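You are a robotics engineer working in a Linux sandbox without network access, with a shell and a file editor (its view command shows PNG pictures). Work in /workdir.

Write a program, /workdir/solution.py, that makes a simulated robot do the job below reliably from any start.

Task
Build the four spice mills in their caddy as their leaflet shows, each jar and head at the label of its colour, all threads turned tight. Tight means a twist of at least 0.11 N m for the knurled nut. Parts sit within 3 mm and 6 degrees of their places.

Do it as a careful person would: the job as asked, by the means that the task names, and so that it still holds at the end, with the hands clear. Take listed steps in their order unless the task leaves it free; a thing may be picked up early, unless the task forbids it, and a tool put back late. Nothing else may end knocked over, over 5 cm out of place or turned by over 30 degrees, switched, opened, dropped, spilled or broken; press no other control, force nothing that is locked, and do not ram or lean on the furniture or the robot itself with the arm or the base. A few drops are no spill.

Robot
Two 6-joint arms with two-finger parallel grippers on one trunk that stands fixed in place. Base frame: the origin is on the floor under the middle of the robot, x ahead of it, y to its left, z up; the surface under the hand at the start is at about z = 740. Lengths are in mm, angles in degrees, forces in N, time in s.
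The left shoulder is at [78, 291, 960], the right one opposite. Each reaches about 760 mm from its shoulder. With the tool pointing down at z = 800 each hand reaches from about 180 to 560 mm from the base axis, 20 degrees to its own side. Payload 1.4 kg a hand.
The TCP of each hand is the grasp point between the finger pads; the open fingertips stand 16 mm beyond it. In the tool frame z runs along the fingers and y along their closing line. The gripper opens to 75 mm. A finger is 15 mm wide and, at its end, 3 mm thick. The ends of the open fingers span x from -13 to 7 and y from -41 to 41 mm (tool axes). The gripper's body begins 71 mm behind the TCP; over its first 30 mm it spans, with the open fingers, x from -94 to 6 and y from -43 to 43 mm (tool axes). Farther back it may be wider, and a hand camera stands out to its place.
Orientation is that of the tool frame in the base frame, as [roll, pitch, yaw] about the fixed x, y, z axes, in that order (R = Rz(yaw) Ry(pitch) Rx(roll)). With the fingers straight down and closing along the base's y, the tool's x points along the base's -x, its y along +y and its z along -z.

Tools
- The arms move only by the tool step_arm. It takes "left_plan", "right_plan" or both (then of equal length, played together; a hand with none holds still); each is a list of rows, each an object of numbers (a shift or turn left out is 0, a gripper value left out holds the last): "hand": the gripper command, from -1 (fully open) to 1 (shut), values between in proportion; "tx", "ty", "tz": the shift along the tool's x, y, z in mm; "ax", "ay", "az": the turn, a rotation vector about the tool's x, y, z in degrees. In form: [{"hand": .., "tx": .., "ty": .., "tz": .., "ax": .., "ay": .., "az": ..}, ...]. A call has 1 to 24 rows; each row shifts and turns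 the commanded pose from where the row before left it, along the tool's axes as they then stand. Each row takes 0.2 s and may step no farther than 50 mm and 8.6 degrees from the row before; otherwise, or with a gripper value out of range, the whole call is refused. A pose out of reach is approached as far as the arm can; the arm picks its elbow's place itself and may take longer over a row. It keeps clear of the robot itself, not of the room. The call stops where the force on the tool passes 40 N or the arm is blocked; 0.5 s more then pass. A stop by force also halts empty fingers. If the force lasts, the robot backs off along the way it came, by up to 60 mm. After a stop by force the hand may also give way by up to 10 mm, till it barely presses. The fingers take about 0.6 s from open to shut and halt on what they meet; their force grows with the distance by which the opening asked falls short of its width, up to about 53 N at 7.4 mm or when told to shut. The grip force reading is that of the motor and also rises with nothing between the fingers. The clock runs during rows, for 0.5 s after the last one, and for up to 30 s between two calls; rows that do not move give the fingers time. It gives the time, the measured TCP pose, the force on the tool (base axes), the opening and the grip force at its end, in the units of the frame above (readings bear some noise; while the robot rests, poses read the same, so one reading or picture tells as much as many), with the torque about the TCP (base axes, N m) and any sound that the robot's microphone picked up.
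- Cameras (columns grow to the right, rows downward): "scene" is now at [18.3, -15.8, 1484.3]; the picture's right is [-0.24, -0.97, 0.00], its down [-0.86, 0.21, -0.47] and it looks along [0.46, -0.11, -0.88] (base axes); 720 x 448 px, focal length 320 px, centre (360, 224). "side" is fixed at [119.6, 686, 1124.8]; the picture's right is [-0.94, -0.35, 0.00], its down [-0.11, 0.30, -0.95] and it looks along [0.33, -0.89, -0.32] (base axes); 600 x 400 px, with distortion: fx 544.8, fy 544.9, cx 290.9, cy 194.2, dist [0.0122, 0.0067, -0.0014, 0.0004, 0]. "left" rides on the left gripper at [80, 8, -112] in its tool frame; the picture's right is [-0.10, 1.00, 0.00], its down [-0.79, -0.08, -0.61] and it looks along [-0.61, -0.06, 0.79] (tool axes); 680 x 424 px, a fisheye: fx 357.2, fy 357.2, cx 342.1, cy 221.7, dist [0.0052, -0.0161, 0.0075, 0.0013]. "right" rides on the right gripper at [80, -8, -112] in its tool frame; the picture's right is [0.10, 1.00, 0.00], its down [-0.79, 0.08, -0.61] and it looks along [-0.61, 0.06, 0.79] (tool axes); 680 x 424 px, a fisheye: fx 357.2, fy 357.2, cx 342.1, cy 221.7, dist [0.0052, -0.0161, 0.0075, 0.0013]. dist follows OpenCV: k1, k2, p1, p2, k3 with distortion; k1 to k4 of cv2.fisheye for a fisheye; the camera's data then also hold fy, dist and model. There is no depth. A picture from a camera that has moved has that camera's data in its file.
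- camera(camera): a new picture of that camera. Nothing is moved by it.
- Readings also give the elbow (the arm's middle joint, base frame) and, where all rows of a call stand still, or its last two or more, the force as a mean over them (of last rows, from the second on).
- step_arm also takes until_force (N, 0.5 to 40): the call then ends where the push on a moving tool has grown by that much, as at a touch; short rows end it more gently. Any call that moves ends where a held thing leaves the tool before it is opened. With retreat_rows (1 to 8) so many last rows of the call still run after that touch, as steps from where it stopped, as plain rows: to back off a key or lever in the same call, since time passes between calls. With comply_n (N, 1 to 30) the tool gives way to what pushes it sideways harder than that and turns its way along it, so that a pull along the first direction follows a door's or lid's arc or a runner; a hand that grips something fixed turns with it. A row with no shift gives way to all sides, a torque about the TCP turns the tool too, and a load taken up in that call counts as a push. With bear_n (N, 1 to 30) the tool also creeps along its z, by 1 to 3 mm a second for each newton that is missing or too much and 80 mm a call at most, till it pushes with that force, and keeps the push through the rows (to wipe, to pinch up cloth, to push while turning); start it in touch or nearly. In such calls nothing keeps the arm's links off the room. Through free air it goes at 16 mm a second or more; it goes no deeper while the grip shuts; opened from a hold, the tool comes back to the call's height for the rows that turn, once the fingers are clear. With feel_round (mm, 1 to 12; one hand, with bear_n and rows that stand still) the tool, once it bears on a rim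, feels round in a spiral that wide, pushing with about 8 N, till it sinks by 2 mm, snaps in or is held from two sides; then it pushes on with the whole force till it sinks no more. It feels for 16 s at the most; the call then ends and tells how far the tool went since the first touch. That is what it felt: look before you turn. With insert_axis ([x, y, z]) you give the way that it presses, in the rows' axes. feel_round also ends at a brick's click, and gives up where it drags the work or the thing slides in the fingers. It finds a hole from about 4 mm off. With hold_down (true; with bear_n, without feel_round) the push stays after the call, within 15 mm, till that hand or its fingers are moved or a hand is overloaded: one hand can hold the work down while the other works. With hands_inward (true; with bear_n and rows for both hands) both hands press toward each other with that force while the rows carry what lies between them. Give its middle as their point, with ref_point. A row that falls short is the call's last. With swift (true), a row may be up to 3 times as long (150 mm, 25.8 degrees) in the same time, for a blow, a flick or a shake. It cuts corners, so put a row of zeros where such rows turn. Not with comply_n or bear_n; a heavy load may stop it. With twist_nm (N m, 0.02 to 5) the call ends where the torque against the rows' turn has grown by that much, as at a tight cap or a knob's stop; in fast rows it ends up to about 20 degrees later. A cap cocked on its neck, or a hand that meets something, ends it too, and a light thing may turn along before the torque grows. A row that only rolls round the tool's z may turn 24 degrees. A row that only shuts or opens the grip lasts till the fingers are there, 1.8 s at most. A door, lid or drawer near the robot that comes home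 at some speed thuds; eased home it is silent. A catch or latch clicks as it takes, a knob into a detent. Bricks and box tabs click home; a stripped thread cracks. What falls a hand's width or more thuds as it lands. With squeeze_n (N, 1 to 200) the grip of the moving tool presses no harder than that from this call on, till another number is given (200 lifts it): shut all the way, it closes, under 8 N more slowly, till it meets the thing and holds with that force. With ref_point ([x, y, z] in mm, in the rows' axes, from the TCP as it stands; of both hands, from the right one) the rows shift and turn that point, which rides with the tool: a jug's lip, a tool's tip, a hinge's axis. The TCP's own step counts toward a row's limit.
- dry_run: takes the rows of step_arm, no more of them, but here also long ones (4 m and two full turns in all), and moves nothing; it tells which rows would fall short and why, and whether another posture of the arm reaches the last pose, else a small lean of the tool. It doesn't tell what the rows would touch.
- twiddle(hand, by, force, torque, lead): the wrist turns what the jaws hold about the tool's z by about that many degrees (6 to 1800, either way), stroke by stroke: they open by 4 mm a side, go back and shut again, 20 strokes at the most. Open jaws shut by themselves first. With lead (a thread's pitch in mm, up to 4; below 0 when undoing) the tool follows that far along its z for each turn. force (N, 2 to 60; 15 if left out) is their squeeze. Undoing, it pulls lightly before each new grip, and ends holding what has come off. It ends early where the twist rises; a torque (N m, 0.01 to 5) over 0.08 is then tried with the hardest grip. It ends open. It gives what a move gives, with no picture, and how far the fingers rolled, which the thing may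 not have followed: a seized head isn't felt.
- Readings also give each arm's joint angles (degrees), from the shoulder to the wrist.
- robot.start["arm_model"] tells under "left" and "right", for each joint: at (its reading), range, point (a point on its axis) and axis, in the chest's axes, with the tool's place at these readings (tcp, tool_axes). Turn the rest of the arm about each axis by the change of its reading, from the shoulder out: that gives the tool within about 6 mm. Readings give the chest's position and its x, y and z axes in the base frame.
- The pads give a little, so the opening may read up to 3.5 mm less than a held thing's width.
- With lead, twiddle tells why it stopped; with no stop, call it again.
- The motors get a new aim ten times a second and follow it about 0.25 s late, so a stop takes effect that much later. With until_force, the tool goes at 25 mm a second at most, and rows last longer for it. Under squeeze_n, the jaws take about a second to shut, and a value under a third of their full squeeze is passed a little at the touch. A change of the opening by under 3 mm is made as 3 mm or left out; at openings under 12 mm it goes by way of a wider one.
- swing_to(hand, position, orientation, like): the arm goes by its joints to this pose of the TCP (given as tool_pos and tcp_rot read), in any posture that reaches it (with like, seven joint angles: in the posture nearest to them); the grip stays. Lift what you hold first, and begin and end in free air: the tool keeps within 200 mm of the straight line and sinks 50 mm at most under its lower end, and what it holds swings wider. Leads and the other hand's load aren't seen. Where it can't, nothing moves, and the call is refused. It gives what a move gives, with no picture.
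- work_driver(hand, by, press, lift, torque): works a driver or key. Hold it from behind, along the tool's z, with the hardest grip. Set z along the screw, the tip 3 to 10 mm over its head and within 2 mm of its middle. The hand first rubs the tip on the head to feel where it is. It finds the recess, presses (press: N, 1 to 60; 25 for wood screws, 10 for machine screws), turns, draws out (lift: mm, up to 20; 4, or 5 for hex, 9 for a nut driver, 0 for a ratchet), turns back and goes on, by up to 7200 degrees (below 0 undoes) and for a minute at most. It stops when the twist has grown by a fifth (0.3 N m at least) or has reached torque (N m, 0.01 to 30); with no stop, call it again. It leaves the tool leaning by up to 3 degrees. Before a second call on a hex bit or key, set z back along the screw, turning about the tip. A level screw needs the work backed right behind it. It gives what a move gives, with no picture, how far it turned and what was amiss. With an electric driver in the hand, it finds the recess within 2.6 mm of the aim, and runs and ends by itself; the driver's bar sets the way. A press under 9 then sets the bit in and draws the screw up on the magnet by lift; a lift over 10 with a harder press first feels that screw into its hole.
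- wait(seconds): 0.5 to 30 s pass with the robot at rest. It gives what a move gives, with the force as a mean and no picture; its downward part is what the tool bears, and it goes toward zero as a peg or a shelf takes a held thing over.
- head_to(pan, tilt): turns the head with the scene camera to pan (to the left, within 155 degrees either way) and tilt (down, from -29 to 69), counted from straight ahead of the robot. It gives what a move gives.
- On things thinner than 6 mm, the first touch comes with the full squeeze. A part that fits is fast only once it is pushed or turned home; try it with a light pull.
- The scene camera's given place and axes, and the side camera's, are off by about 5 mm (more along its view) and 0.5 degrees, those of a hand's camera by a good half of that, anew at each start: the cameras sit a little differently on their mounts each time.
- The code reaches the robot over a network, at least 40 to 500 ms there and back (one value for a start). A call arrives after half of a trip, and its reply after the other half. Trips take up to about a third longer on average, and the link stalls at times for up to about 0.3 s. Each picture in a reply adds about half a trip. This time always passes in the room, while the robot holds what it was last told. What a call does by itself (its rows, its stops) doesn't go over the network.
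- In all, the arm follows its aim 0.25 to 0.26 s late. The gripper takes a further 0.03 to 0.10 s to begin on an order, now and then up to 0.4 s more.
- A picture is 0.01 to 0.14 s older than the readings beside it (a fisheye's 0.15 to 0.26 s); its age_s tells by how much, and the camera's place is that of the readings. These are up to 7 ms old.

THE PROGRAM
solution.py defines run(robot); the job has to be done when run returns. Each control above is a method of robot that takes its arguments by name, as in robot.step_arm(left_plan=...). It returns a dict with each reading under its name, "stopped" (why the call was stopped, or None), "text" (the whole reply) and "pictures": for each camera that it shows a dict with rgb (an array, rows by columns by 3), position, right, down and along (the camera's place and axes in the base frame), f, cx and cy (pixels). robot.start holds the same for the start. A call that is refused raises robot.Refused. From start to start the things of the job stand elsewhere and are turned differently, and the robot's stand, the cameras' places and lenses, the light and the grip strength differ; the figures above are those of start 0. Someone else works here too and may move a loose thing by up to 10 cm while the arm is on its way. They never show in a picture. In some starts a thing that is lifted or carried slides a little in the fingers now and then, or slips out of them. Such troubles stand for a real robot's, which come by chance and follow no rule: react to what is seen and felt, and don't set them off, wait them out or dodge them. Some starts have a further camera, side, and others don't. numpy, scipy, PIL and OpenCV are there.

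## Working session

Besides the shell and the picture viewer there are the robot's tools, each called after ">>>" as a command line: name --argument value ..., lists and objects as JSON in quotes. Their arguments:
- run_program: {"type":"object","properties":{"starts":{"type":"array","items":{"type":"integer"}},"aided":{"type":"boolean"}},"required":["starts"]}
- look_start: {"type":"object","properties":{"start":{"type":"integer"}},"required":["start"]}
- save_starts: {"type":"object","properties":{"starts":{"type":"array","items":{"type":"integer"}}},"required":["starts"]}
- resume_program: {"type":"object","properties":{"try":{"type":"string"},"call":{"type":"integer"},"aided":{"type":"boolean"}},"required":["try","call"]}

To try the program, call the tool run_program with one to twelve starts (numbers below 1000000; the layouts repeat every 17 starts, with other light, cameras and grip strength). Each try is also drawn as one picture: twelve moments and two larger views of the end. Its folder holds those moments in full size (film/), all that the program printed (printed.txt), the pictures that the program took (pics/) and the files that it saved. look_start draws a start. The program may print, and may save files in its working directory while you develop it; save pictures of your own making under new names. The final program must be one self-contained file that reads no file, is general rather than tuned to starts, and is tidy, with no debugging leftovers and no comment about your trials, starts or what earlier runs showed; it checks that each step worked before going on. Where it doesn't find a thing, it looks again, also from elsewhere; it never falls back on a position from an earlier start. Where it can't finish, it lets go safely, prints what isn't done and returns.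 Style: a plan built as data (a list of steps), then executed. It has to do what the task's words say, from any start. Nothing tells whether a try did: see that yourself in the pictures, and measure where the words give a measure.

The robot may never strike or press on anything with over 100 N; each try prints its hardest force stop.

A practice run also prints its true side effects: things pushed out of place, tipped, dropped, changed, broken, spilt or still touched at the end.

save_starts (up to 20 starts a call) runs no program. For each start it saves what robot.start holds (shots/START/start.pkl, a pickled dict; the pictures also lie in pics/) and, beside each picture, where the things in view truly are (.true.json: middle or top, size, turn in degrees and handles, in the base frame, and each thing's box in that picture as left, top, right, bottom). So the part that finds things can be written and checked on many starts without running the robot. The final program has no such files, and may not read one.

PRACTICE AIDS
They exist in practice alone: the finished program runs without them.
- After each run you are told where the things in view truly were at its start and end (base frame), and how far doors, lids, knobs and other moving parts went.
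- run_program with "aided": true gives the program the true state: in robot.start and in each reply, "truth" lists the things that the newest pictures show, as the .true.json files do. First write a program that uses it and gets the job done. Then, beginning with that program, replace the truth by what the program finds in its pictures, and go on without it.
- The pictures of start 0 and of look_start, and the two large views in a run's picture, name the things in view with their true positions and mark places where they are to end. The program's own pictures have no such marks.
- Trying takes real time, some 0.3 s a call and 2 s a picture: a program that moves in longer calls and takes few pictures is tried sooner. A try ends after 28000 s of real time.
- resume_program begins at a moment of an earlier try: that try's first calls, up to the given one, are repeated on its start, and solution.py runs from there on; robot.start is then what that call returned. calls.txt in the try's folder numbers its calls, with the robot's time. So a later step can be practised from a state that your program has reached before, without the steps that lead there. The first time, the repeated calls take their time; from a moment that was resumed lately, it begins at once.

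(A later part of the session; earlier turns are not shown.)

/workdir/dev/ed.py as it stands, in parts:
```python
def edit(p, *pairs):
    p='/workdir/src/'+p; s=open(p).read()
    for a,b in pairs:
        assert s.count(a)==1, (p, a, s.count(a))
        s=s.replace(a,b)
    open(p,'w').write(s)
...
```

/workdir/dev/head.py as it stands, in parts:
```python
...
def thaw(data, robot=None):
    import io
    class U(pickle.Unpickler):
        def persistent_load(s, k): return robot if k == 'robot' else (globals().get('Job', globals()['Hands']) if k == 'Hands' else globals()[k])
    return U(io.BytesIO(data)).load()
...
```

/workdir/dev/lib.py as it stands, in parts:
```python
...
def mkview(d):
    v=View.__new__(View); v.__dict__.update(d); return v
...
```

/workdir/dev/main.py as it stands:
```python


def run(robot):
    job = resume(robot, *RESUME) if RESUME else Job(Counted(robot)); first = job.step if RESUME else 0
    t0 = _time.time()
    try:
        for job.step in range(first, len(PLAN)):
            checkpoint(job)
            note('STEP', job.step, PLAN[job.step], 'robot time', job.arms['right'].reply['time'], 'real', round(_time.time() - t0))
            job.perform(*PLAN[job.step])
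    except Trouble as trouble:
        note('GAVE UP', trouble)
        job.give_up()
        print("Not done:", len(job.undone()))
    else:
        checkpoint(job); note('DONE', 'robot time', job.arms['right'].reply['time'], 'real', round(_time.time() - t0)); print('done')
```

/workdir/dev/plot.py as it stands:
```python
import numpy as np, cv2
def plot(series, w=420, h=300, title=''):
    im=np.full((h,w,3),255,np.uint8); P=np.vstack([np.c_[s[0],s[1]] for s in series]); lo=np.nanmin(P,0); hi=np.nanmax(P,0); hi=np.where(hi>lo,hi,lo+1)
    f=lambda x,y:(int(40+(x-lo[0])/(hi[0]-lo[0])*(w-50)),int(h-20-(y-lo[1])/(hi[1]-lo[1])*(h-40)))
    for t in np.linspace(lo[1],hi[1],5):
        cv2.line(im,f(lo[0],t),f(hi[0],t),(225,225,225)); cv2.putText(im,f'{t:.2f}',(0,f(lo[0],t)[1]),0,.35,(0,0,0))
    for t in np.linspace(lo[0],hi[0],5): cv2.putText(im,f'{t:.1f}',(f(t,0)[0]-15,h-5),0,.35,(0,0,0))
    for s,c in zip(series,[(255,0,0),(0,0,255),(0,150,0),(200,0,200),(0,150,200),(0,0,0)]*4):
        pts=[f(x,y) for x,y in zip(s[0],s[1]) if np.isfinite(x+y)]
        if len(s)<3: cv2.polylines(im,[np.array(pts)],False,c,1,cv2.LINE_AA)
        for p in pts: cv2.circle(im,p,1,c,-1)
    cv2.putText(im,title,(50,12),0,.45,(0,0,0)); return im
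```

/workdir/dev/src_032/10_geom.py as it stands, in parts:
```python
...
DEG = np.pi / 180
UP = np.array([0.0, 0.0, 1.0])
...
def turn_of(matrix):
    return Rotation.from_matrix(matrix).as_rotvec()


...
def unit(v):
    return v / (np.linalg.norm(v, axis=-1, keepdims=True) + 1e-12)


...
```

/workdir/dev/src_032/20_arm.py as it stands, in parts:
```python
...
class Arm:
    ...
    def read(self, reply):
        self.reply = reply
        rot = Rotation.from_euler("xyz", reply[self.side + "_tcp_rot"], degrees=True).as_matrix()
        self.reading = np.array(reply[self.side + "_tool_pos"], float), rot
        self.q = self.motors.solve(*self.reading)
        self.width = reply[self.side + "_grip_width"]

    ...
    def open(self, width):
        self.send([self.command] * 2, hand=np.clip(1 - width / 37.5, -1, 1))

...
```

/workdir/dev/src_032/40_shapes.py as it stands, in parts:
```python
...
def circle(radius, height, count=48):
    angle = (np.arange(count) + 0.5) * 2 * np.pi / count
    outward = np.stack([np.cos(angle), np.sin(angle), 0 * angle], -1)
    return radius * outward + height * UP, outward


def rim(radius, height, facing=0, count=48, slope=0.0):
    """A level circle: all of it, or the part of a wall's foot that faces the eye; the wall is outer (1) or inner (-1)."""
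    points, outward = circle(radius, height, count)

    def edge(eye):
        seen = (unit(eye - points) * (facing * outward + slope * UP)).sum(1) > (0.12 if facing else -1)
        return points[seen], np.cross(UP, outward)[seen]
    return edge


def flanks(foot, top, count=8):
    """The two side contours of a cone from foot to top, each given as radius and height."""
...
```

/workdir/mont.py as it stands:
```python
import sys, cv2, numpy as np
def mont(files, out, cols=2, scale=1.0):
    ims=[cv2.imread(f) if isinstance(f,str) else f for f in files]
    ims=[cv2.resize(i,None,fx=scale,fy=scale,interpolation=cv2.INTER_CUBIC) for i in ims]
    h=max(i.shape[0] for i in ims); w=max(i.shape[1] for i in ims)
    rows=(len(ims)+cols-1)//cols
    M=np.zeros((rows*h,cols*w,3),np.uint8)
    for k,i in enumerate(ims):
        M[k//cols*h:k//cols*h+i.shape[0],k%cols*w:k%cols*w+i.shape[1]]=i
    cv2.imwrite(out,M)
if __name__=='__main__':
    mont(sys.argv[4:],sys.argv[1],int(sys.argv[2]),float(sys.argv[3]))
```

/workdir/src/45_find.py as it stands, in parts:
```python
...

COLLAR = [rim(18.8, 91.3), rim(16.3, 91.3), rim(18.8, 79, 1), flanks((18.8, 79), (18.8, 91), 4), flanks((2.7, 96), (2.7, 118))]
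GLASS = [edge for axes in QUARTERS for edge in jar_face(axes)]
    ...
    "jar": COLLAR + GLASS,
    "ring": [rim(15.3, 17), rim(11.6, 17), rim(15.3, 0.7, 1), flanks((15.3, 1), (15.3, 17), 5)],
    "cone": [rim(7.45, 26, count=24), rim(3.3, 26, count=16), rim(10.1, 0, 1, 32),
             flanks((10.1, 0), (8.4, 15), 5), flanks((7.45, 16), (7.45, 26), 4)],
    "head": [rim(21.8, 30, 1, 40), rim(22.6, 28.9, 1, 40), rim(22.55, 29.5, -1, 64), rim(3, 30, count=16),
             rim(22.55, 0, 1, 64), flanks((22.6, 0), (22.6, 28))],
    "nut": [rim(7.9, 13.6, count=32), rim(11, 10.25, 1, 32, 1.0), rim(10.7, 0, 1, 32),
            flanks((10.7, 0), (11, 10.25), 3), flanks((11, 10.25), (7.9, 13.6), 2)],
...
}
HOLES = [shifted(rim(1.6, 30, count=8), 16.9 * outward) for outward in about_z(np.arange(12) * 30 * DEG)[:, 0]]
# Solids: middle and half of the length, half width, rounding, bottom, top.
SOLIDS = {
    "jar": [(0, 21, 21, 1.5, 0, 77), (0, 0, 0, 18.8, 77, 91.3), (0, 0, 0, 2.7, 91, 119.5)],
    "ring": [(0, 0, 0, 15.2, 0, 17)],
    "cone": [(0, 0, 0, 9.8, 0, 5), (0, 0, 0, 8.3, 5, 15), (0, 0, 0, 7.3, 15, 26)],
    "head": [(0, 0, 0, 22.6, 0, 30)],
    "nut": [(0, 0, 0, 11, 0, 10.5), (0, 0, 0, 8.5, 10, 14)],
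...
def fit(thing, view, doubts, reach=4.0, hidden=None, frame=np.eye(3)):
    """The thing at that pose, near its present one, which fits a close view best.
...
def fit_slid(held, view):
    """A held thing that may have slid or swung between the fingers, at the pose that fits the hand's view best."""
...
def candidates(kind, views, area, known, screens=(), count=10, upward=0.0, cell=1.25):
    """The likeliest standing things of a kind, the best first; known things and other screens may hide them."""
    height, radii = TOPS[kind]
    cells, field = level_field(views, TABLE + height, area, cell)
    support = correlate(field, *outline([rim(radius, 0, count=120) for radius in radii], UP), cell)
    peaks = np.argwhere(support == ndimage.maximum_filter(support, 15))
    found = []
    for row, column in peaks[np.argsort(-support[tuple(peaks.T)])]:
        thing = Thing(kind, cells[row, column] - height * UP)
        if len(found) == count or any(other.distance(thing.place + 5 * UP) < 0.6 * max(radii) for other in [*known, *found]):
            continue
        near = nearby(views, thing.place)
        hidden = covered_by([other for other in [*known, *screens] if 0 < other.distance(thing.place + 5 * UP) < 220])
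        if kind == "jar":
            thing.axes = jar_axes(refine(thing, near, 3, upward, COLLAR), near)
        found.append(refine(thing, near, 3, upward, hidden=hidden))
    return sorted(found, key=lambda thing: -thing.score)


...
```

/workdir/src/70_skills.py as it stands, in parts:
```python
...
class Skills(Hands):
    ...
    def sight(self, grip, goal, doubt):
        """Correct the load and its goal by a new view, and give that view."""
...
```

View /workdir/v/a.png

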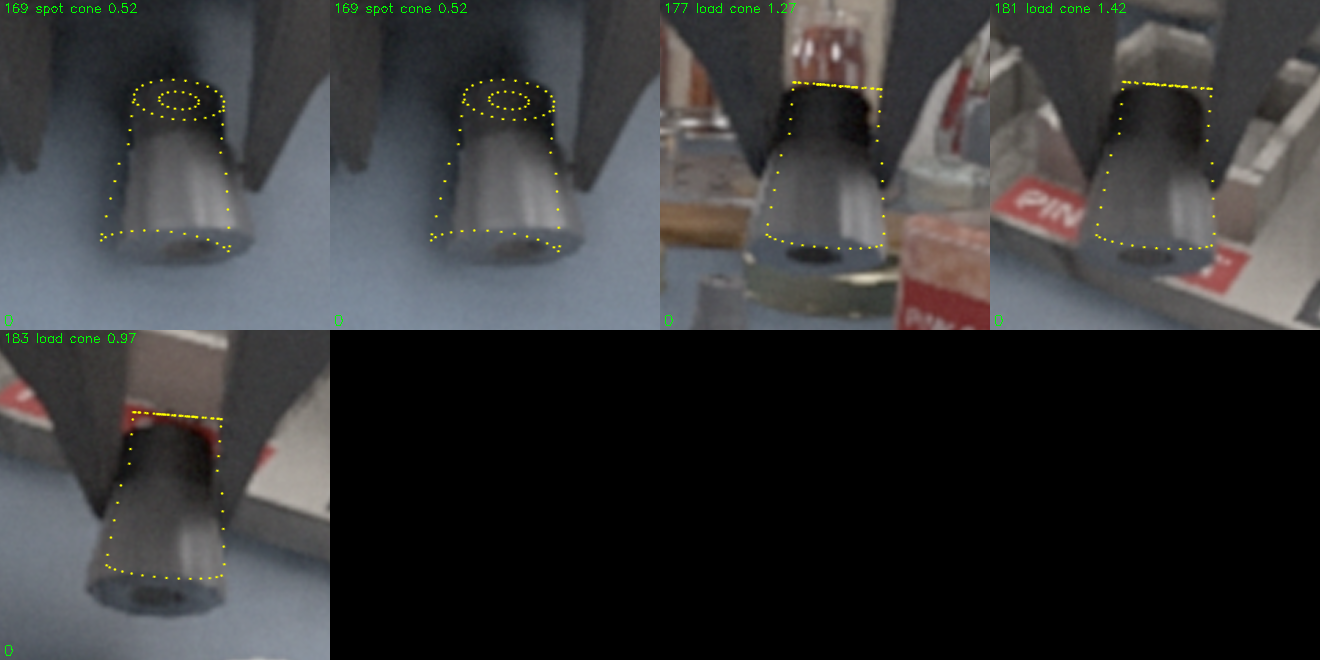

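```bash
cd /workdir/dev && cat ed.py && cat > /tmp/e.py <<'EOF'
from ed import *
edit('40_shapes.py',
('''def rim(radius, height, facing=0, count=48, slope=0.0):
    """A level circle: all of it, or the part of a wall's foot that faces the eye; the wall is outer (1) or inner (-1)."""
    points, outward = circle(radius, height, count)

    def edge(eye):
        seen = (unit(eye - points) * (facing * outward + slope * UP)).sum(1) > (0.12 if facing else -1)
''','''def rim(radius, height, wall=0, cap=0, count=48, slope=0.0):
    """A level circle; it shows where its outer (1) or inner (-1) wall does, or its upper (1) or lower (-1) cap."""
    points, outward = circle(radius, height, count)

    def edge(eye):
        seen = ((unit(eye - points) * (wall * outward + slope * UP)).sum(1) > 0.12) | (cap * (eye[2] - height) > 0)
'''))
edit('45_find.py',
('COLLAR = [rim(18.8, 91.3), rim(16.3, 91.3), rim(18.8, 79, 1), flanks((18.8, 79), (18.8, 91), 4), flanks((2.7, 96), (2.7, 118))]',
 'COLLAR = [rim(18.8, 91.3, 1, 1), rim(16.3, 91.3, 0, 1), rim(18.8, 79, 1),\n          flanks((18.8, 79), (18.8, 91), 4), flanks((2.7, 96), (2.7, 118))]'),
('[rim(15.3, 17), rim(11.6, 17), rim(15.3, 0.7, 1), flanks','[rim(15.3, 17, 1, 1), rim(11.6, 17, 0, 1), rim(15.3, 0.7, 1, -1), flanks'),
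('[rim(7.45, 26, count=24), rim(3.3, 26, count=16), rim(10.1, 0, 1, 32),','[rim(7.45, 26, 1, 1, 24), rim(3.3, 26, 0, 1, 16), rim(10.1, 0, 1, -1, 32), rim(3.3, 0, 0, -1, 16),'),
('[rim(21.8, 30, 1, 40), rim(22.6, 28.9, 1, 40), rim(22.55, 29.5, -1, 64), rim(3, 30, count=16),','[rim(21.8, 30, 1, 0, 40), rim(22.6, 28.9, 1, 0, 40), rim(22.55, 29.5, -1, 0, 64), rim(3, 30, 0, 1, 16),'),
('rim(22.55, 0, 1, 64)','rim(22.55, 0, 1, -1, 64)'),
('[rim(7.9, 13.6, count=32), rim(11, 10.25, 1, 32, 1.0), rim(10.7, 0, 1, 32),','[rim(7.9, 13.6, 1, 1, 32), rim(11, 10.25, 1, 0, 32, 1.0), rim(10.7, 0, 1, -1, 32),'),
('rim(1.6, 30, count=8)','rim(1.6, 30, 0, 1, 8)'),
('rim(radius, 0, count=120)','rim(radius, 0, 0, 1, 120)'))
EOF
PYTHONPATH=. python /tmp/e.py && grep -n "rim(" ../src/*.py | cut -c1-170; cat lib.py | head -30; cat s1.py
```

```text
def edit(p, *pairs):
    p='/workdir/src/'+p; s=open(p).read()
    for a,b in pairs:
        assert s.count(a)==1, (p, a, s.count(a))
        s=s.replace(a,b)
    open(p,'w').write(s)
def between(p, a, b, new):
    p='/workdir/src/'+p; s=open(p).read()
    assert s.count(a)==1, (a, s.count(a)); i=s.index(a); k=s.index(b,i+1) if b else len(s)
    open(p,'w').write(s[:i]+new+s[k:])
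../src/40_shapes.py:11:def rim(radius, height, wall=0, cap=0, count=48, slope=0.0):
../src/45_find.py:31:COLLAR = [rim(18.8, 91.3, 1, 1), rim(16.3, 91.3, 0, 1), rim(18.8, 79, 1),
../src/45_find.py:36:    "ring": [rim(15.3, 17, 1, 1), rim(11.6, 17, 0, 1), rim(15.3, 0.7, 1, -1), flanks((15.3, 1), (15.3, 17), 5)],
../src/45_find.py:37:    "cone": [rim(7.45, 26, 1, 1, 24), rim(3.3, 26, 0, 1, 16), rim(10.1, 0, 1, -1, 32), rim(3.3, 0, 0, -1, 16),
../src/45_find.py:39:    "head": [rim(21.8, 30, 1, 0, 40), rim(22.6, 28.9, 1, 0, 40), rim(22.55, 29.5, -1, 0, 64), rim(3, 30, 0, 1, 16),
../src/45_find.py:40:             rim(22.55, 0, 1, -1, 64), flanks((22.6, 0), (22.6, 28))],
../src/45_find.py:41:    "nut": [rim(7.9, 13.6, 1, 1, 32), rim(11, 10.25, 1, 0, 32, 1.0), rim(10.7, 0, 1, -1, 32),
../src/45_find.py:46:HOLES = [shifted(rim(1.6, 30, 0, 1, 8), 16.9 * outward) for outward in about_z(np.arange(12) * 30 * DEG)[:, 0]]
../src/45_find.py:245:    support = correlate(field, *outline([rim(radius, 0, 0, 1, 120) for radius in radii], UP), cell)
import os; os.environ['OMP_NUM_THREADS']='1'
import pickle, glob, json, sys, time
sys.path.insert(0,'/workdir'); sys.path.insert(0,'/workdir/dev')
exec(open('/workdir/dev/head.py').read()); DEV['stdout']=True
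for f in sorted(glob.glob('/workdir/src/*.py')): exec(compile(open(f).read(),f,'exec'))
exec(open("/workdir/dev/main.py").read())
cv2.setNumThreads(1)
from mont import mont
from plot import plot
np.set_printoptions(precision=2,suppress=True,linewidth=200)
class FakeRobot:
    def __init__(s,n): s.start=pickle.load(open(f'/workdir/shots/{n%17}/start.pkl','rb'))
def mkview(d):
    v=View.__new__(View); v.__dict__.update(d); return v
def truth(n):
    T={}
    for f in glob.glob(f'/workdir/shots/{n%17}/pics/*.true.json'):
        for t in json.load(open(f))['things']: T[(t['name'],tuple(t['centre']))]=t
    return list(T.values())
def save(name,rgb): cv2.imwrite('/workdir/v/'+name+'.png',np.clip(rgb[...,::-1] if rgb.ndim==3 else rgb,0,255).astype(np.uint8))

def load(run,n=23):
    "calibrated views + arms of a survey log (cached)"
    st=int(run.split('start')[1]); f=f'/workdir/runs/{run}/cal2.pkl'
    arms={s:Arm(FakeRobot(st),s) for s in ('left','right')}
    V=[mkview(v) for v in pickle.load(open(f'/workdir/runs/{run}/log.pkl','rb'))[0]]
    if not os.path.exists(f):
        calibrate(arms,V[:n])
        for v in V[n:]:
            a=arms[v.side]; v.tcp,v.tool=a.chain.pose(v.joints+a.offsets); v.place=v.tcp+v.tool@a.mount[0]; v.axes=v.tool@a.mount[1]
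from lib import *
def state(run,k=-1):
    f=sorted(glob.glob(f'/workdir/runs/{run}/state_*.pkl'))[k]; return thaw(open(f,'rb').read())
def views(run): return [mkview(d) for d in thaw(open(f'/workdir/runs/{run}/views.pkl','rb').read())]
if __name__=='__main__':
  for run in sorted(glob.glob('/workdir/runs/011_start*')):
    run=run.split('/')[-1]; n=int(run.split('start')[1])
    if not glob.glob(f'/workdir/runs/{run}/state_*.pkl'): continue
    j=state(run); T=truth(n); A=[];B=[];bad=[];dy=[]
    for t in j.room.things:
        c=[u for u in T if u['name'].endswith(t.kind)]
        if not c: continue
        u=min(c,key=lambda u:np.hypot(*(t.place[:2]-u['centre'][:2]))); A.append(t.place[:2]); B.append(u['centre'][:2])
        name={'sea':'blue','pink':'red','pepper':'black','dill':'green'}.get(u['name'].split()[0],u['name'].split()[0])
        if t.colour and name!=t.colour: bad.append(u['name'])
        if t.kind=='jar': dy.append(wrap(t.yaw/DEG-u['yaw'],90))
    A=np.array(A);B=np.array(B); M,_=cv2.estimateAffinePartial2D(A,B,ransacReprojThreshold=4); e=np.linalg.norm(A@M[:,:2].T+M[:,2]-B,axis=1)
    print(n,len(A),'err',e.mean().round(2),e.max().round(1),'scale',np.hypot(*M[0,:2]).round(4),'yaw',np.array(dy)+np.degrees(M[1,0]),bad,list(j.pockets),'min score',{k:round(min(t.score for t in j.room.things if t.kind==k),2) for k in TOPS})
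```

```bash
cd /workdir/dev && cat > rf.py <<'EOF'
# refit 'load' snaps with the present outlines: rf.py RUN_startS pattern
from s1 import *
import lib
for run in sys.argv[2:]:
  for f in sorted(glob.glob(f'/workdir/runs/{run}/snaps/{sys.argv[1]}.pkl')):
    d,things=thaw(open(f,'rb').read()); v=mkview(d); t=things[0]
    eye=(v.place-t.place)@t.axes
    if eye[2]>SOLIDS[t.kind][min(1,len(SOLIDS[t.kind])-1)][5]+5 and t.kind=='jar' or (t.kind!='jar' and eye[2]>31): continue
    a=fit(t,v,(1.2,.4,1.2,.4,2,0),3,frame=v.tool)
    b=fit_slid(t,v) if a.score<0.85 or t.kind=='cone' else a
    print(run,f.split('/')[-1],'eye z',eye[2].round(),*[((x.place-t.place)@v.tool, round(turn_of(v.tool.T@x.axes@t.axes.T@v.tool)[1]/DEG,1),round(x.score,2)) for x in ((a,b) if b is not a else (a,))])
EOF
python rf.py '*load*' 034_start0 034_start13 032_start37 032_start58 032_start48 | cut -c1-200
```

```text
034_start0 0177_016_load_cone_1.27.pkl eye z 27.0 (array([ 0.02,  0.11, -0.02]), 0.0, 1.28) (array([12.12, -0.08,  4.69]), 10.7, 0.98)
034_start0 0181_017_load_cone_1.42.pkl eye z 28.0 (array([ 0.07,  0.15, -0.08]), -0.0, 1.47) (array([ 0.14,  0.17, -0.18]), -0.0, 1.47)
034_start0 0183_018_load_cone_0.97.pkl eye z 26.0 (array([ 0.  ,  0.01, -0.04]), -0.1, 0.97) (array([ 14.54,  -0.06, -17.94]), 29.1, 1.4)
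034_start0 0207_022_load_jar_1.19.pkl eye z 72.0 (array([0.07, 0.05, 0.11]), 0.2, 1.82)
034_start0 0248_030_load_jar_1.35.pkl eye z 91.0 (array([ 0.36,  0.06, -0.11]), 0.6, 0.73) (array([  6.98,  -0.3 , -22.27]), 12.9, 1.28)
034_start0 0250_031_load_jar_1.38.pkl eye z 91.0 (array([-0.01, -0.  ,  0.07]), 0.1, 0.76) (array([  7.26,  -0.11, -22.55]), 13.0, 1.21)
034_start0 0252_032_load_jar_1.38.pkl eye z 91.0 (array([ 0.54, -0.09, -0.32]), 0.6, 0.77) (array([  7.04,  -0.34, -22.16]), 13.1, 1.26)
034_start13 0163_012_load_cone_0.72.pkl eye z -41.0 (array([-0.44,  0.07,  0.23]), -1.0, 0.91) (array([0.16, 0.26, 1.16]), -14.7, 0.85)
034_start13 0165_013_load_cone_1.45.pkl eye z 26.0 (array([-0.44, -0.11,  0.49]), 0.1, 1.1) (array([-2.84, -0.04,  3.86]), -1.7, 1.35)
034_start13 0169_014_load_cone_1.27.pkl eye z 25.0 (array([ 0.04, -0.08,  0.26]), 1.0, 0.88) (array([-12.49,  -0.03,  -6.3 ]), -4.2, 0.83)
034_start13 0171_015_load_cone_1.22.pkl eye z 24.0 (array([0.01, 0.11, 0.27]), 0.8, 1.06) (array([ 2.83,  0.08, -2.24]), 9.2, 1.45)
034_start13 0255_030_load_jar_1.07.pkl eye z 73.0 (array([ 0.52,  0.12, -0.09]), 0.9, 1.59)
032_start37 0607_187_load_head_1.79.pkl eye z 31.0 (array([ 0.03,  0.03, -0.04]), 0.0, 1.79)
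032_start37 0613_189_load_head_1.82.pkl eye z 31.0 (array([ 0.  ,  0.  , -0.01]), 0.0, 1.82)
032_start37 0619_191_load_head_1.79.pkl eye z 31.0 (array([ 0.02,  0.03, -0.02]), 0.0, 1.79)
032_start37 0626_193_load_head_1.77.pkl eye z 31.0 (array([ 0.  ,  0.01, -0.  ]), 0.0, 1.77)
032_start37 0632_195_load_head_1.78.pkl eye z 31.0 (array([ 0., -0.,  0.]), -0.0, 1.77)
032_start37 0639_197_load_head_1.68.pkl eye z 31.0 (array([ 0.1 , -0.01, -0.17]), 0.1, 1.68)
032_start37 0646_199_load_head_2.11.pkl eye z 31.0 (array([ 0.05,  0.02, -0.07]), -0.0, 2.12)
032_start37 0648_200_load_head_2.13.pkl eye z 31.0 (array([-0.02,  0.  ,  0.02]), 0.0, 2.13)
032_start58 0200_041_load_jar_1.00.pkl eye z 63.0 (array([ 0.67, -0.  , -0.23]), 1.5, 1.58)
032_start58 0203_043_load_jar_1.02.pkl eye z 62.0 (array([ 0.68,  0.08, -0.37]), 1.4, 1.6)
032_start58 0205_045_load_jar_1.02.pkl eye z 62.0 (array([ 0.62,  0.04, -0.23]), 1.3, 1.64)
032_start58 0211_047_load_jar_1.00.pkl eye z 62.0 (array([ 0.78,  0.01, -0.38]), 1.5, 1.6)
032_start48 0192_037_load_jar_1.00.pkl eye z 59.0 (array([ 0.35, -0.02, -0.12]), 0.6, 1.53)
032_start48 0195_039_load_jar_1.03.pkl eye z 60.0 (array([ 0.11, -0.  ,  0.04]), 0.3, 1.53)
032_start48 0197_041_load_jar_1.08.pkl eye z 59.0 (array([ 0.12, -0.  , -0.  ]), 0.3, 1.63)
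032_start48 0205_043_load_jar_1.04.pkl eye z 58.0 (array([ 0.17, -0.05, -0.08]), 0.3, 1.64)
032_start48 0210_045_load_jar_1.03.pkl eye z 58.0 (array([ 0.11, -0.03,  0.01]), 0.2, 1.63)
032_start48 0218_047_load_jar_1.03.pkl eye z 58.0 (array([ 0.1 , -0.03, -0.01]), 0.2, 1.59)
032_start48 0225_049_load_jar_1.03.pkl eye z 58.0 (array([0.08, 0.  , 0.06]), 0.2, 1.59)
032_start48 0231_051_load_jar_1.02.pkl eye z 59.0 (array([ 0.24,  0.01, -0.15]), 0.5, 1.58)
032_start48 0239_053_load_jar_0.99.pkl eye z 58.0 (array([ 0.14, -0.  , -0.03]), 0.3, 1.55)
032_start48 0244_055_load_jar_1.02.pkl eye z 58.0 (array([ 0.08, -0.01,  0.05]), 0.2, 1.58)
032_start48 0253_057_load_jar_0.87.pkl eye z 59.0 (array([ 0.24, -0.02, -0.02]), 0.5, 1.3)
032_start48 0255_058_load_jar_0.94.pkl eye z 60.0 (array([ 0.63,  0.03, -0.35]), 0.9, 1.45)
032_start48 0257_059_load_jar_1.07.pkl eye z 61.0 (array([ 0.55,  0.  , -0.28]), 1.1, 1.68)
```

```bash
cd /workdir/dev && cat > /tmp/e.py <<'EOF'
from ed import *
edit('40_shapes.py',
('''    """A level circle; it shows where its outer (1) or inner (-1) wall does, or its upper (1) or lower (-1) cap."""
''','''    """A level circle. It shows with its upper (1) or lower (-1) cap, and with its outer wall (1); or only its far half (-1)."""
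'''),
('''        seen = ((unit(eye - points) * (wall * outward + slope * UP)).sum(1) > 0.12) | (cap * (eye[2] - height) > 0)
''','''        sight = unit(eye - points)
        walled, capped = (sight * (wall * outward + slope * UP)).sum(1) > 0.12, cap * sight[:, 2] > 0.1
        seen = walled & capped if wall < 0 else walled | capped
'''))
edit('45_find.py',
('rim(22.55, 29.5, -1, 0, 64)','rim(22.55, 29.5, -1, 1, 64)'),
('for radius in radii], UP), cell)','for radius in radii], 1000 * UP), cell)'))
EOF
PYTHONPATH=. python /tmp/e.py; sed -i 's/eye\[2\]>31/eye[2]>50/; s/\[5\]+5 and/[5]+20 and/' rf.py; python rf.py '*load*' 034_start0 034_start13 034_start2 032_start37 | cut -c1-200 | sed 's/array//g; s/_start/s/; s/.pkl//'
```

```text
034s0 0177_016_load_cone_1.27 eye z 27.0 (([-0.02,  0.08, -0.05]), -0.3, 0.98) (([10.  , -0.04,  8.66]), 7.8, 1.06)
034s0 0181_017_load_cone_1.42 eye z 28.0 (([-0.02, -0.04, -0.13]), -0.7, 1.07) (([-0.68, -0.01,  0.04]), -4.4, 1.08)
034s0 0183_018_load_cone_0.97 eye z 26.0 (([ 0.07,  0.02, -0.15]), 0.2, 0.65) (([ 14.54,  -0.06, -17.94]), 29.1, 1.4)
034s0 0207_022_load_jar_1.19 eye z 72.0 (([0.07, 0.05, 0.11]), 0.2, 1.82)
034s0 0248_030_load_jar_1.35 eye z 91.0 (([ 0.36,  0.06, -0.11]), 0.6, 0.73) (([  6.98,  -0.3 , -22.27]), 12.9, 1.28)
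034s0 0250_031_load_jar_1.38 eye z 91.0 (([-0.01, -0.  ,  0.07]), 0.1, 0.76) (([  7.26,  -0.11, -22.55]), 13.0, 1.21)
034s0 0252_032_load_jar_1.38 eye z 91.0 (([ 0.54, -0.09, -0.32]), 0.6, 0.77) (([  7.04,  -0.34, -22.16]), 13.1, 1.26)
034s13 0163_012_load_cone_0.72 eye z -41.0 (([-0.44,  0.07,  0.23]), -1.0, 0.91) (([-7.86,  0.07, 11.33]), -11.4, 1.14)
034s13 0165_013_load_cone_1.45 eye z 26.0 (([-0.44, -0.11,  0.49]), 0.1, 1.1) (([ 4.12, -0.16, -3.8 ]), 12.2, 1.47)
034s13 0169_014_load_cone_1.27 eye z 25.0 (([ 0.04, -0.08,  0.26]), 1.0, 0.88) (([ 4.02,  0.19, -3.61]), 12.5, 1.32)
034s13 0171_015_load_cone_1.22 eye z 24.0 (([0.01, 0.11, 0.27]), 0.8, 1.06) (([ 7.33, -0.  , -5.77]), -3.9, 1.33)
034s13 0255_030_load_jar_1.07 eye z 73.0 (([ 0.52,  0.12, -0.09]), 0.9, 1.59)
034s2 0140_011_load_cone_0.62 eye z -100.0 (([-0.03,  0.06, -0.09]), -0.1, 1.09) (([ 1.63,  0.12, -4.61]), 4.1, 1.23)
034s2 0142_012_load_cone_0.62 eye z -100.0 (([ 0.08,  0.01, -0.12]), -0.1, 0.9) (([ 1.05, -0.03, -3.89]), 4.0, 0.96)
034s2 0253_031_load_cone_0.70 eye z -98.0 (([-0.53,  0.2 ,  0.  ]), 0.3, 1.23) (([-0.88,  0.19,  0.67]), 0.5, 1.24)
034s2 0255_032_load_cone_0.59 eye z -98.0 (([ 0.07,  0.48, -0.53]), 0.5, 0.8) (([ 2.82, -0.18, -6.82]), 30.7, 0.8)
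034s2 0270_035_load_cone_1.82 eye z 24.0 (([ 0., -0.,  0.]), -0.0, 0.0) (([ 3.96, -0.  , -3.  ]), 12.0, 0.0)
034s2 0272_036_load_cone_1.08 eye z 25.0 (([-0.05,  0.19,  0.12]), 0.0, 1.03) (([-4.52,  0.01, -6.32]), 8.5, 1.82)
034s2 0282_037_load_cone_0.92 eye z 26.0 (([ 0.03, -0.1 ,  0.02]), 0.2, 0.58) (([-6.9 , -0.  ,  9.19]), 8.0, 0.0)
034s2 0284_038_load_cone_1.61 eye z 25.0 (([-0.13, -0.  ,  0.21]), 0.2, 0.92) (([-0.16, -0.  , -0.43]), -3.3, 0.95)
032s37 0188_032_load_jar_1.39 eye z 100.0 (([-0.06,  0.04,  0.04]), -0.1, 1.58)
032s37 0191_034_load_jar_1.41 eye z 100.0 (([ 0.41, -0.01, -0.12]), 0.5, 1.7)
032s37 0193_036_load_jar_1.39 eye z 99.0 (([ 0.31,  0.01, -0.04]), 0.5, 1.68)
032s37 0393_098_load_ring_1.55 eye z 38.0 (([ 0.15,  0.15, -0.19]), 0.2, 1.54)
032s37 0395_100_load_ring_1.50 eye z 37.0 (([ 0.03,  0.1 , -0.04]), 0.0, 1.51)
032s37 0397_102_load_ring_1.22 eye z 37.0 (([ 0.08,  0.02, -0.08]), 0.1, 1.22)
032s37 0589_179_load_head_1.72 eye z 31.0 (([-0.44,  0.1 , -0.12]), -1.0, 1.68)
032s37 0591_181_load_head_1.80 eye z 31.0 (([-0.36,  0.05, -0.21]), -1.0, 1.75)
032s37 0593_183_load_head_1.79 eye z 31.0 (([-0.24,  0.07, -0.55]), -1.1, 1.62)
032s37 0601_185_load_head_1.82 eye z 31.0 (([-0.16, -0.02, -0.53]), -0.8, 1.6)
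032s37 0607_187_load_head_1.79 eye z 31.0 (([-0.17,  0.  , -0.45]), -0.9, 1.62)
032s37 0613_189_load_head_1.82 eye z 31.0 (([-0.18, -0.07, -0.49]), -0.9, 1.65)
032s37 0619_191_load_head_1.79 eye z 31.0 (([-0.18, -0.02, -0.53]), -0.9, 1.56)
032s37 0626_193_load_head_1.77 eye z 31.0 (([-0.18, -0.05, -0.46]), -0.8, 1.53)
032s37 0632_195_load_head_1.78 eye z 31.0 (([-0.2 , -0.09, -0.54]), -1.0, 1.59)
032s37 0639_197_load_head_1.68 eye z 31.0 (([ 0.09, -0.01, -0.51]), -0.3, 1.56)
032s37 0646_199_load_head_2.11 eye z 31.0 (([-0.09,  0.01, -0.13]), -0.3, 1.75)
032s37 0648_200_load_head_2.13 eye z 31.0 (([-0.18, -0.01, -0.15]), -0.6, 1.75)
```

```bash
cd /workdir/runs && cat 02[2-9]_start*/log.txt 03[0-2]_start*/log.txt | grep -E "TROUBLE|caddy again|examined" | sed -E 's/^\[[0-9]+\] //; s/(blue|red|black|green) //' | cut -c1-110 | sort | uniq -c | sort -rn | head -40; grep -nE "is not where" 02[2-9]_start*/log.txt 03[0-2]_start*/log.txt | cut -c1-120
```

```text
     15 TROUBLE the nut cannot be found
      9 TROUBLE the fingers do not get down to the jar
      8 TROUBLE the right arm was stopped: right hand out of reach, approached as far as the arm can
      7 TROUBLE the ring is not where it was
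      7 TROUBLE the fingers do not get down to the ring
      7 TROUBLE the cone is not where it was
      7 TROUBLE no loose cone was found
      7 TROUBLE no arm can take the nut
      7 TROUBLE no arm can take the jar
      5 TROUBLE the right arm was stopped: stopped in row 6 (right hand): the held thing left the tool; the commanded 
      5 TROUBLE the jar cannot be found
      4 TROUBLE the right arm was stopped: stopped in row 5 (right hand): the held thing left the tool; the commanded 
      4 TROUBLE the left arm was stopped: left hand out of reach, approached as far as the arm can
      4 TROUBLE the fingers did not get hold of the ring
      4 TROUBLE a pose lies out of the right arm's reach
      3 TROUBLE the jar is not where it was
      3 TROUBLE the head is not where it was
      2 TROUBLE the right arm was stopped: stopped in row 8 (right hand): the held thing left the tool; the commanded 
      2 TROUBLE the right arm was stopped: stopped in row 2 (right hand): the held thing left the tool; the commanded 
      2 TROUBLE the left arm was stopped: stopped in row 9 (left hand): the held thing left the tool; the commanded po
      2 TROUBLE the left arm was stopped: stopped in row 7 (left hand): the held thing left the tool; the commanded po
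      2 TROUBLE the fingers do not get down to the nut
      2 TROUBLE the caddy is out of sight
      1 examined nut []
      1 examined cone [True, True]
      1 TROUBLE the right arm was stopped: stopped in row 7 (right hand): the held thing left the tool; the commanded 
      1 TROUBLE the right arm was stopped: stopped in row 7 (right hand): the arm was blocked; the commanded pose is n
      1 TROUBLE the right arm was stopped: stopped in row 5 (right hand): the arm was blocked (forearm on something ou
      1 TROUBLE the right arm was stopped: stopped in row 4 (right hand): the held thing left the tool; the commanded 
      1 TROUBLE the right arm was stopped: stopped in row 24 (right hand): the held thing left the tool; the commanded
      1 TROUBLE the right arm was stopped: stopped in row 16 (right hand): the held thing left the tool; the commanded
      1 TROUBLE the right arm was stopped: stopped in row 15 (right hand): the arm was blocked (forearm on something o
      1 TROUBLE the right arm was stopped: stopped in row 14 (right hand): the arm was blocked; the commanded pose is 
      1 TROUBLE the right arm was stopped: stopped in row 12 (right hand): the held thing left the tool; the commanded
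      1 TROUBLE the right arm has no free way
      1 TROUBLE the nut is not where it was
      1 TROUBLE the left arm was stopped: stopped in row 8 (left hand): the held thing left the tool; the commanded po
      1 TROUBLE the left arm was stopped: stopped in row 6 (left hand): the held thing left the tool; the commanded po
      1 TROUBLE the left arm was stopped: stopped in row 5 (left hand): the held thing left the tool; the commanded po
      1 TROUBLE the jar sticks on its way in
022_start19/log.txt:226:[338] TROUBLE the red jar is not where it was
022_start19/log.txt:263:[388] TROUBLE the red jar is not where it was
022_start19/log.txt:725:[1166] TROUBLE the red head is not where it was
022_start20/log.txt:278:[416] TROUBLE the ring is not where it was
022_start20/log.txt:296:[460] TROUBLE the ring is not where it was
022_start21/log.txt:247:[350] TROUBLE the cone is not where it was
022_start21/log.txt:620:[841] TROUBLE the green head is not where it was
022_start22/log.txt:164:[278] TROUBLE the ring is not where it was
022_start23/log.txt:141:[220] TROUBLE the black jar is not where it was
022_start23/log.txt:395:[559] TROUBLE the cone is not where it was
022_start25/log.txt:179:[278] TROUBLE the ring is not where it was
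022_start26/log.txt:182:[275] TROUBLE the ring is not where it was
022_start26/log.txt:283:[396] TROUBLE the cone is not where it was
025_start27/log.txt:603:[955] TROUBLE the nut is not where it was
025_start32/log.txt:249:[387] TROUBLE the cone is not where it was
025_start36/log.txt:308:[426] TROUBLE the cone is not where it was
025_start40/log.txt:242:[387] TROUBLE the cone is not where it was
025_start43/log.txt:283:[447] TROUBLE the cone is not where it was
032_start37/log.txt:178:[290] TROUBLE the ring is not where it was
032_start42/log.txt:203:[322] TROUBLE the ring is not where it was
032_start53/log.txt:414:[577] TROUBLE the black head is not where it was
```

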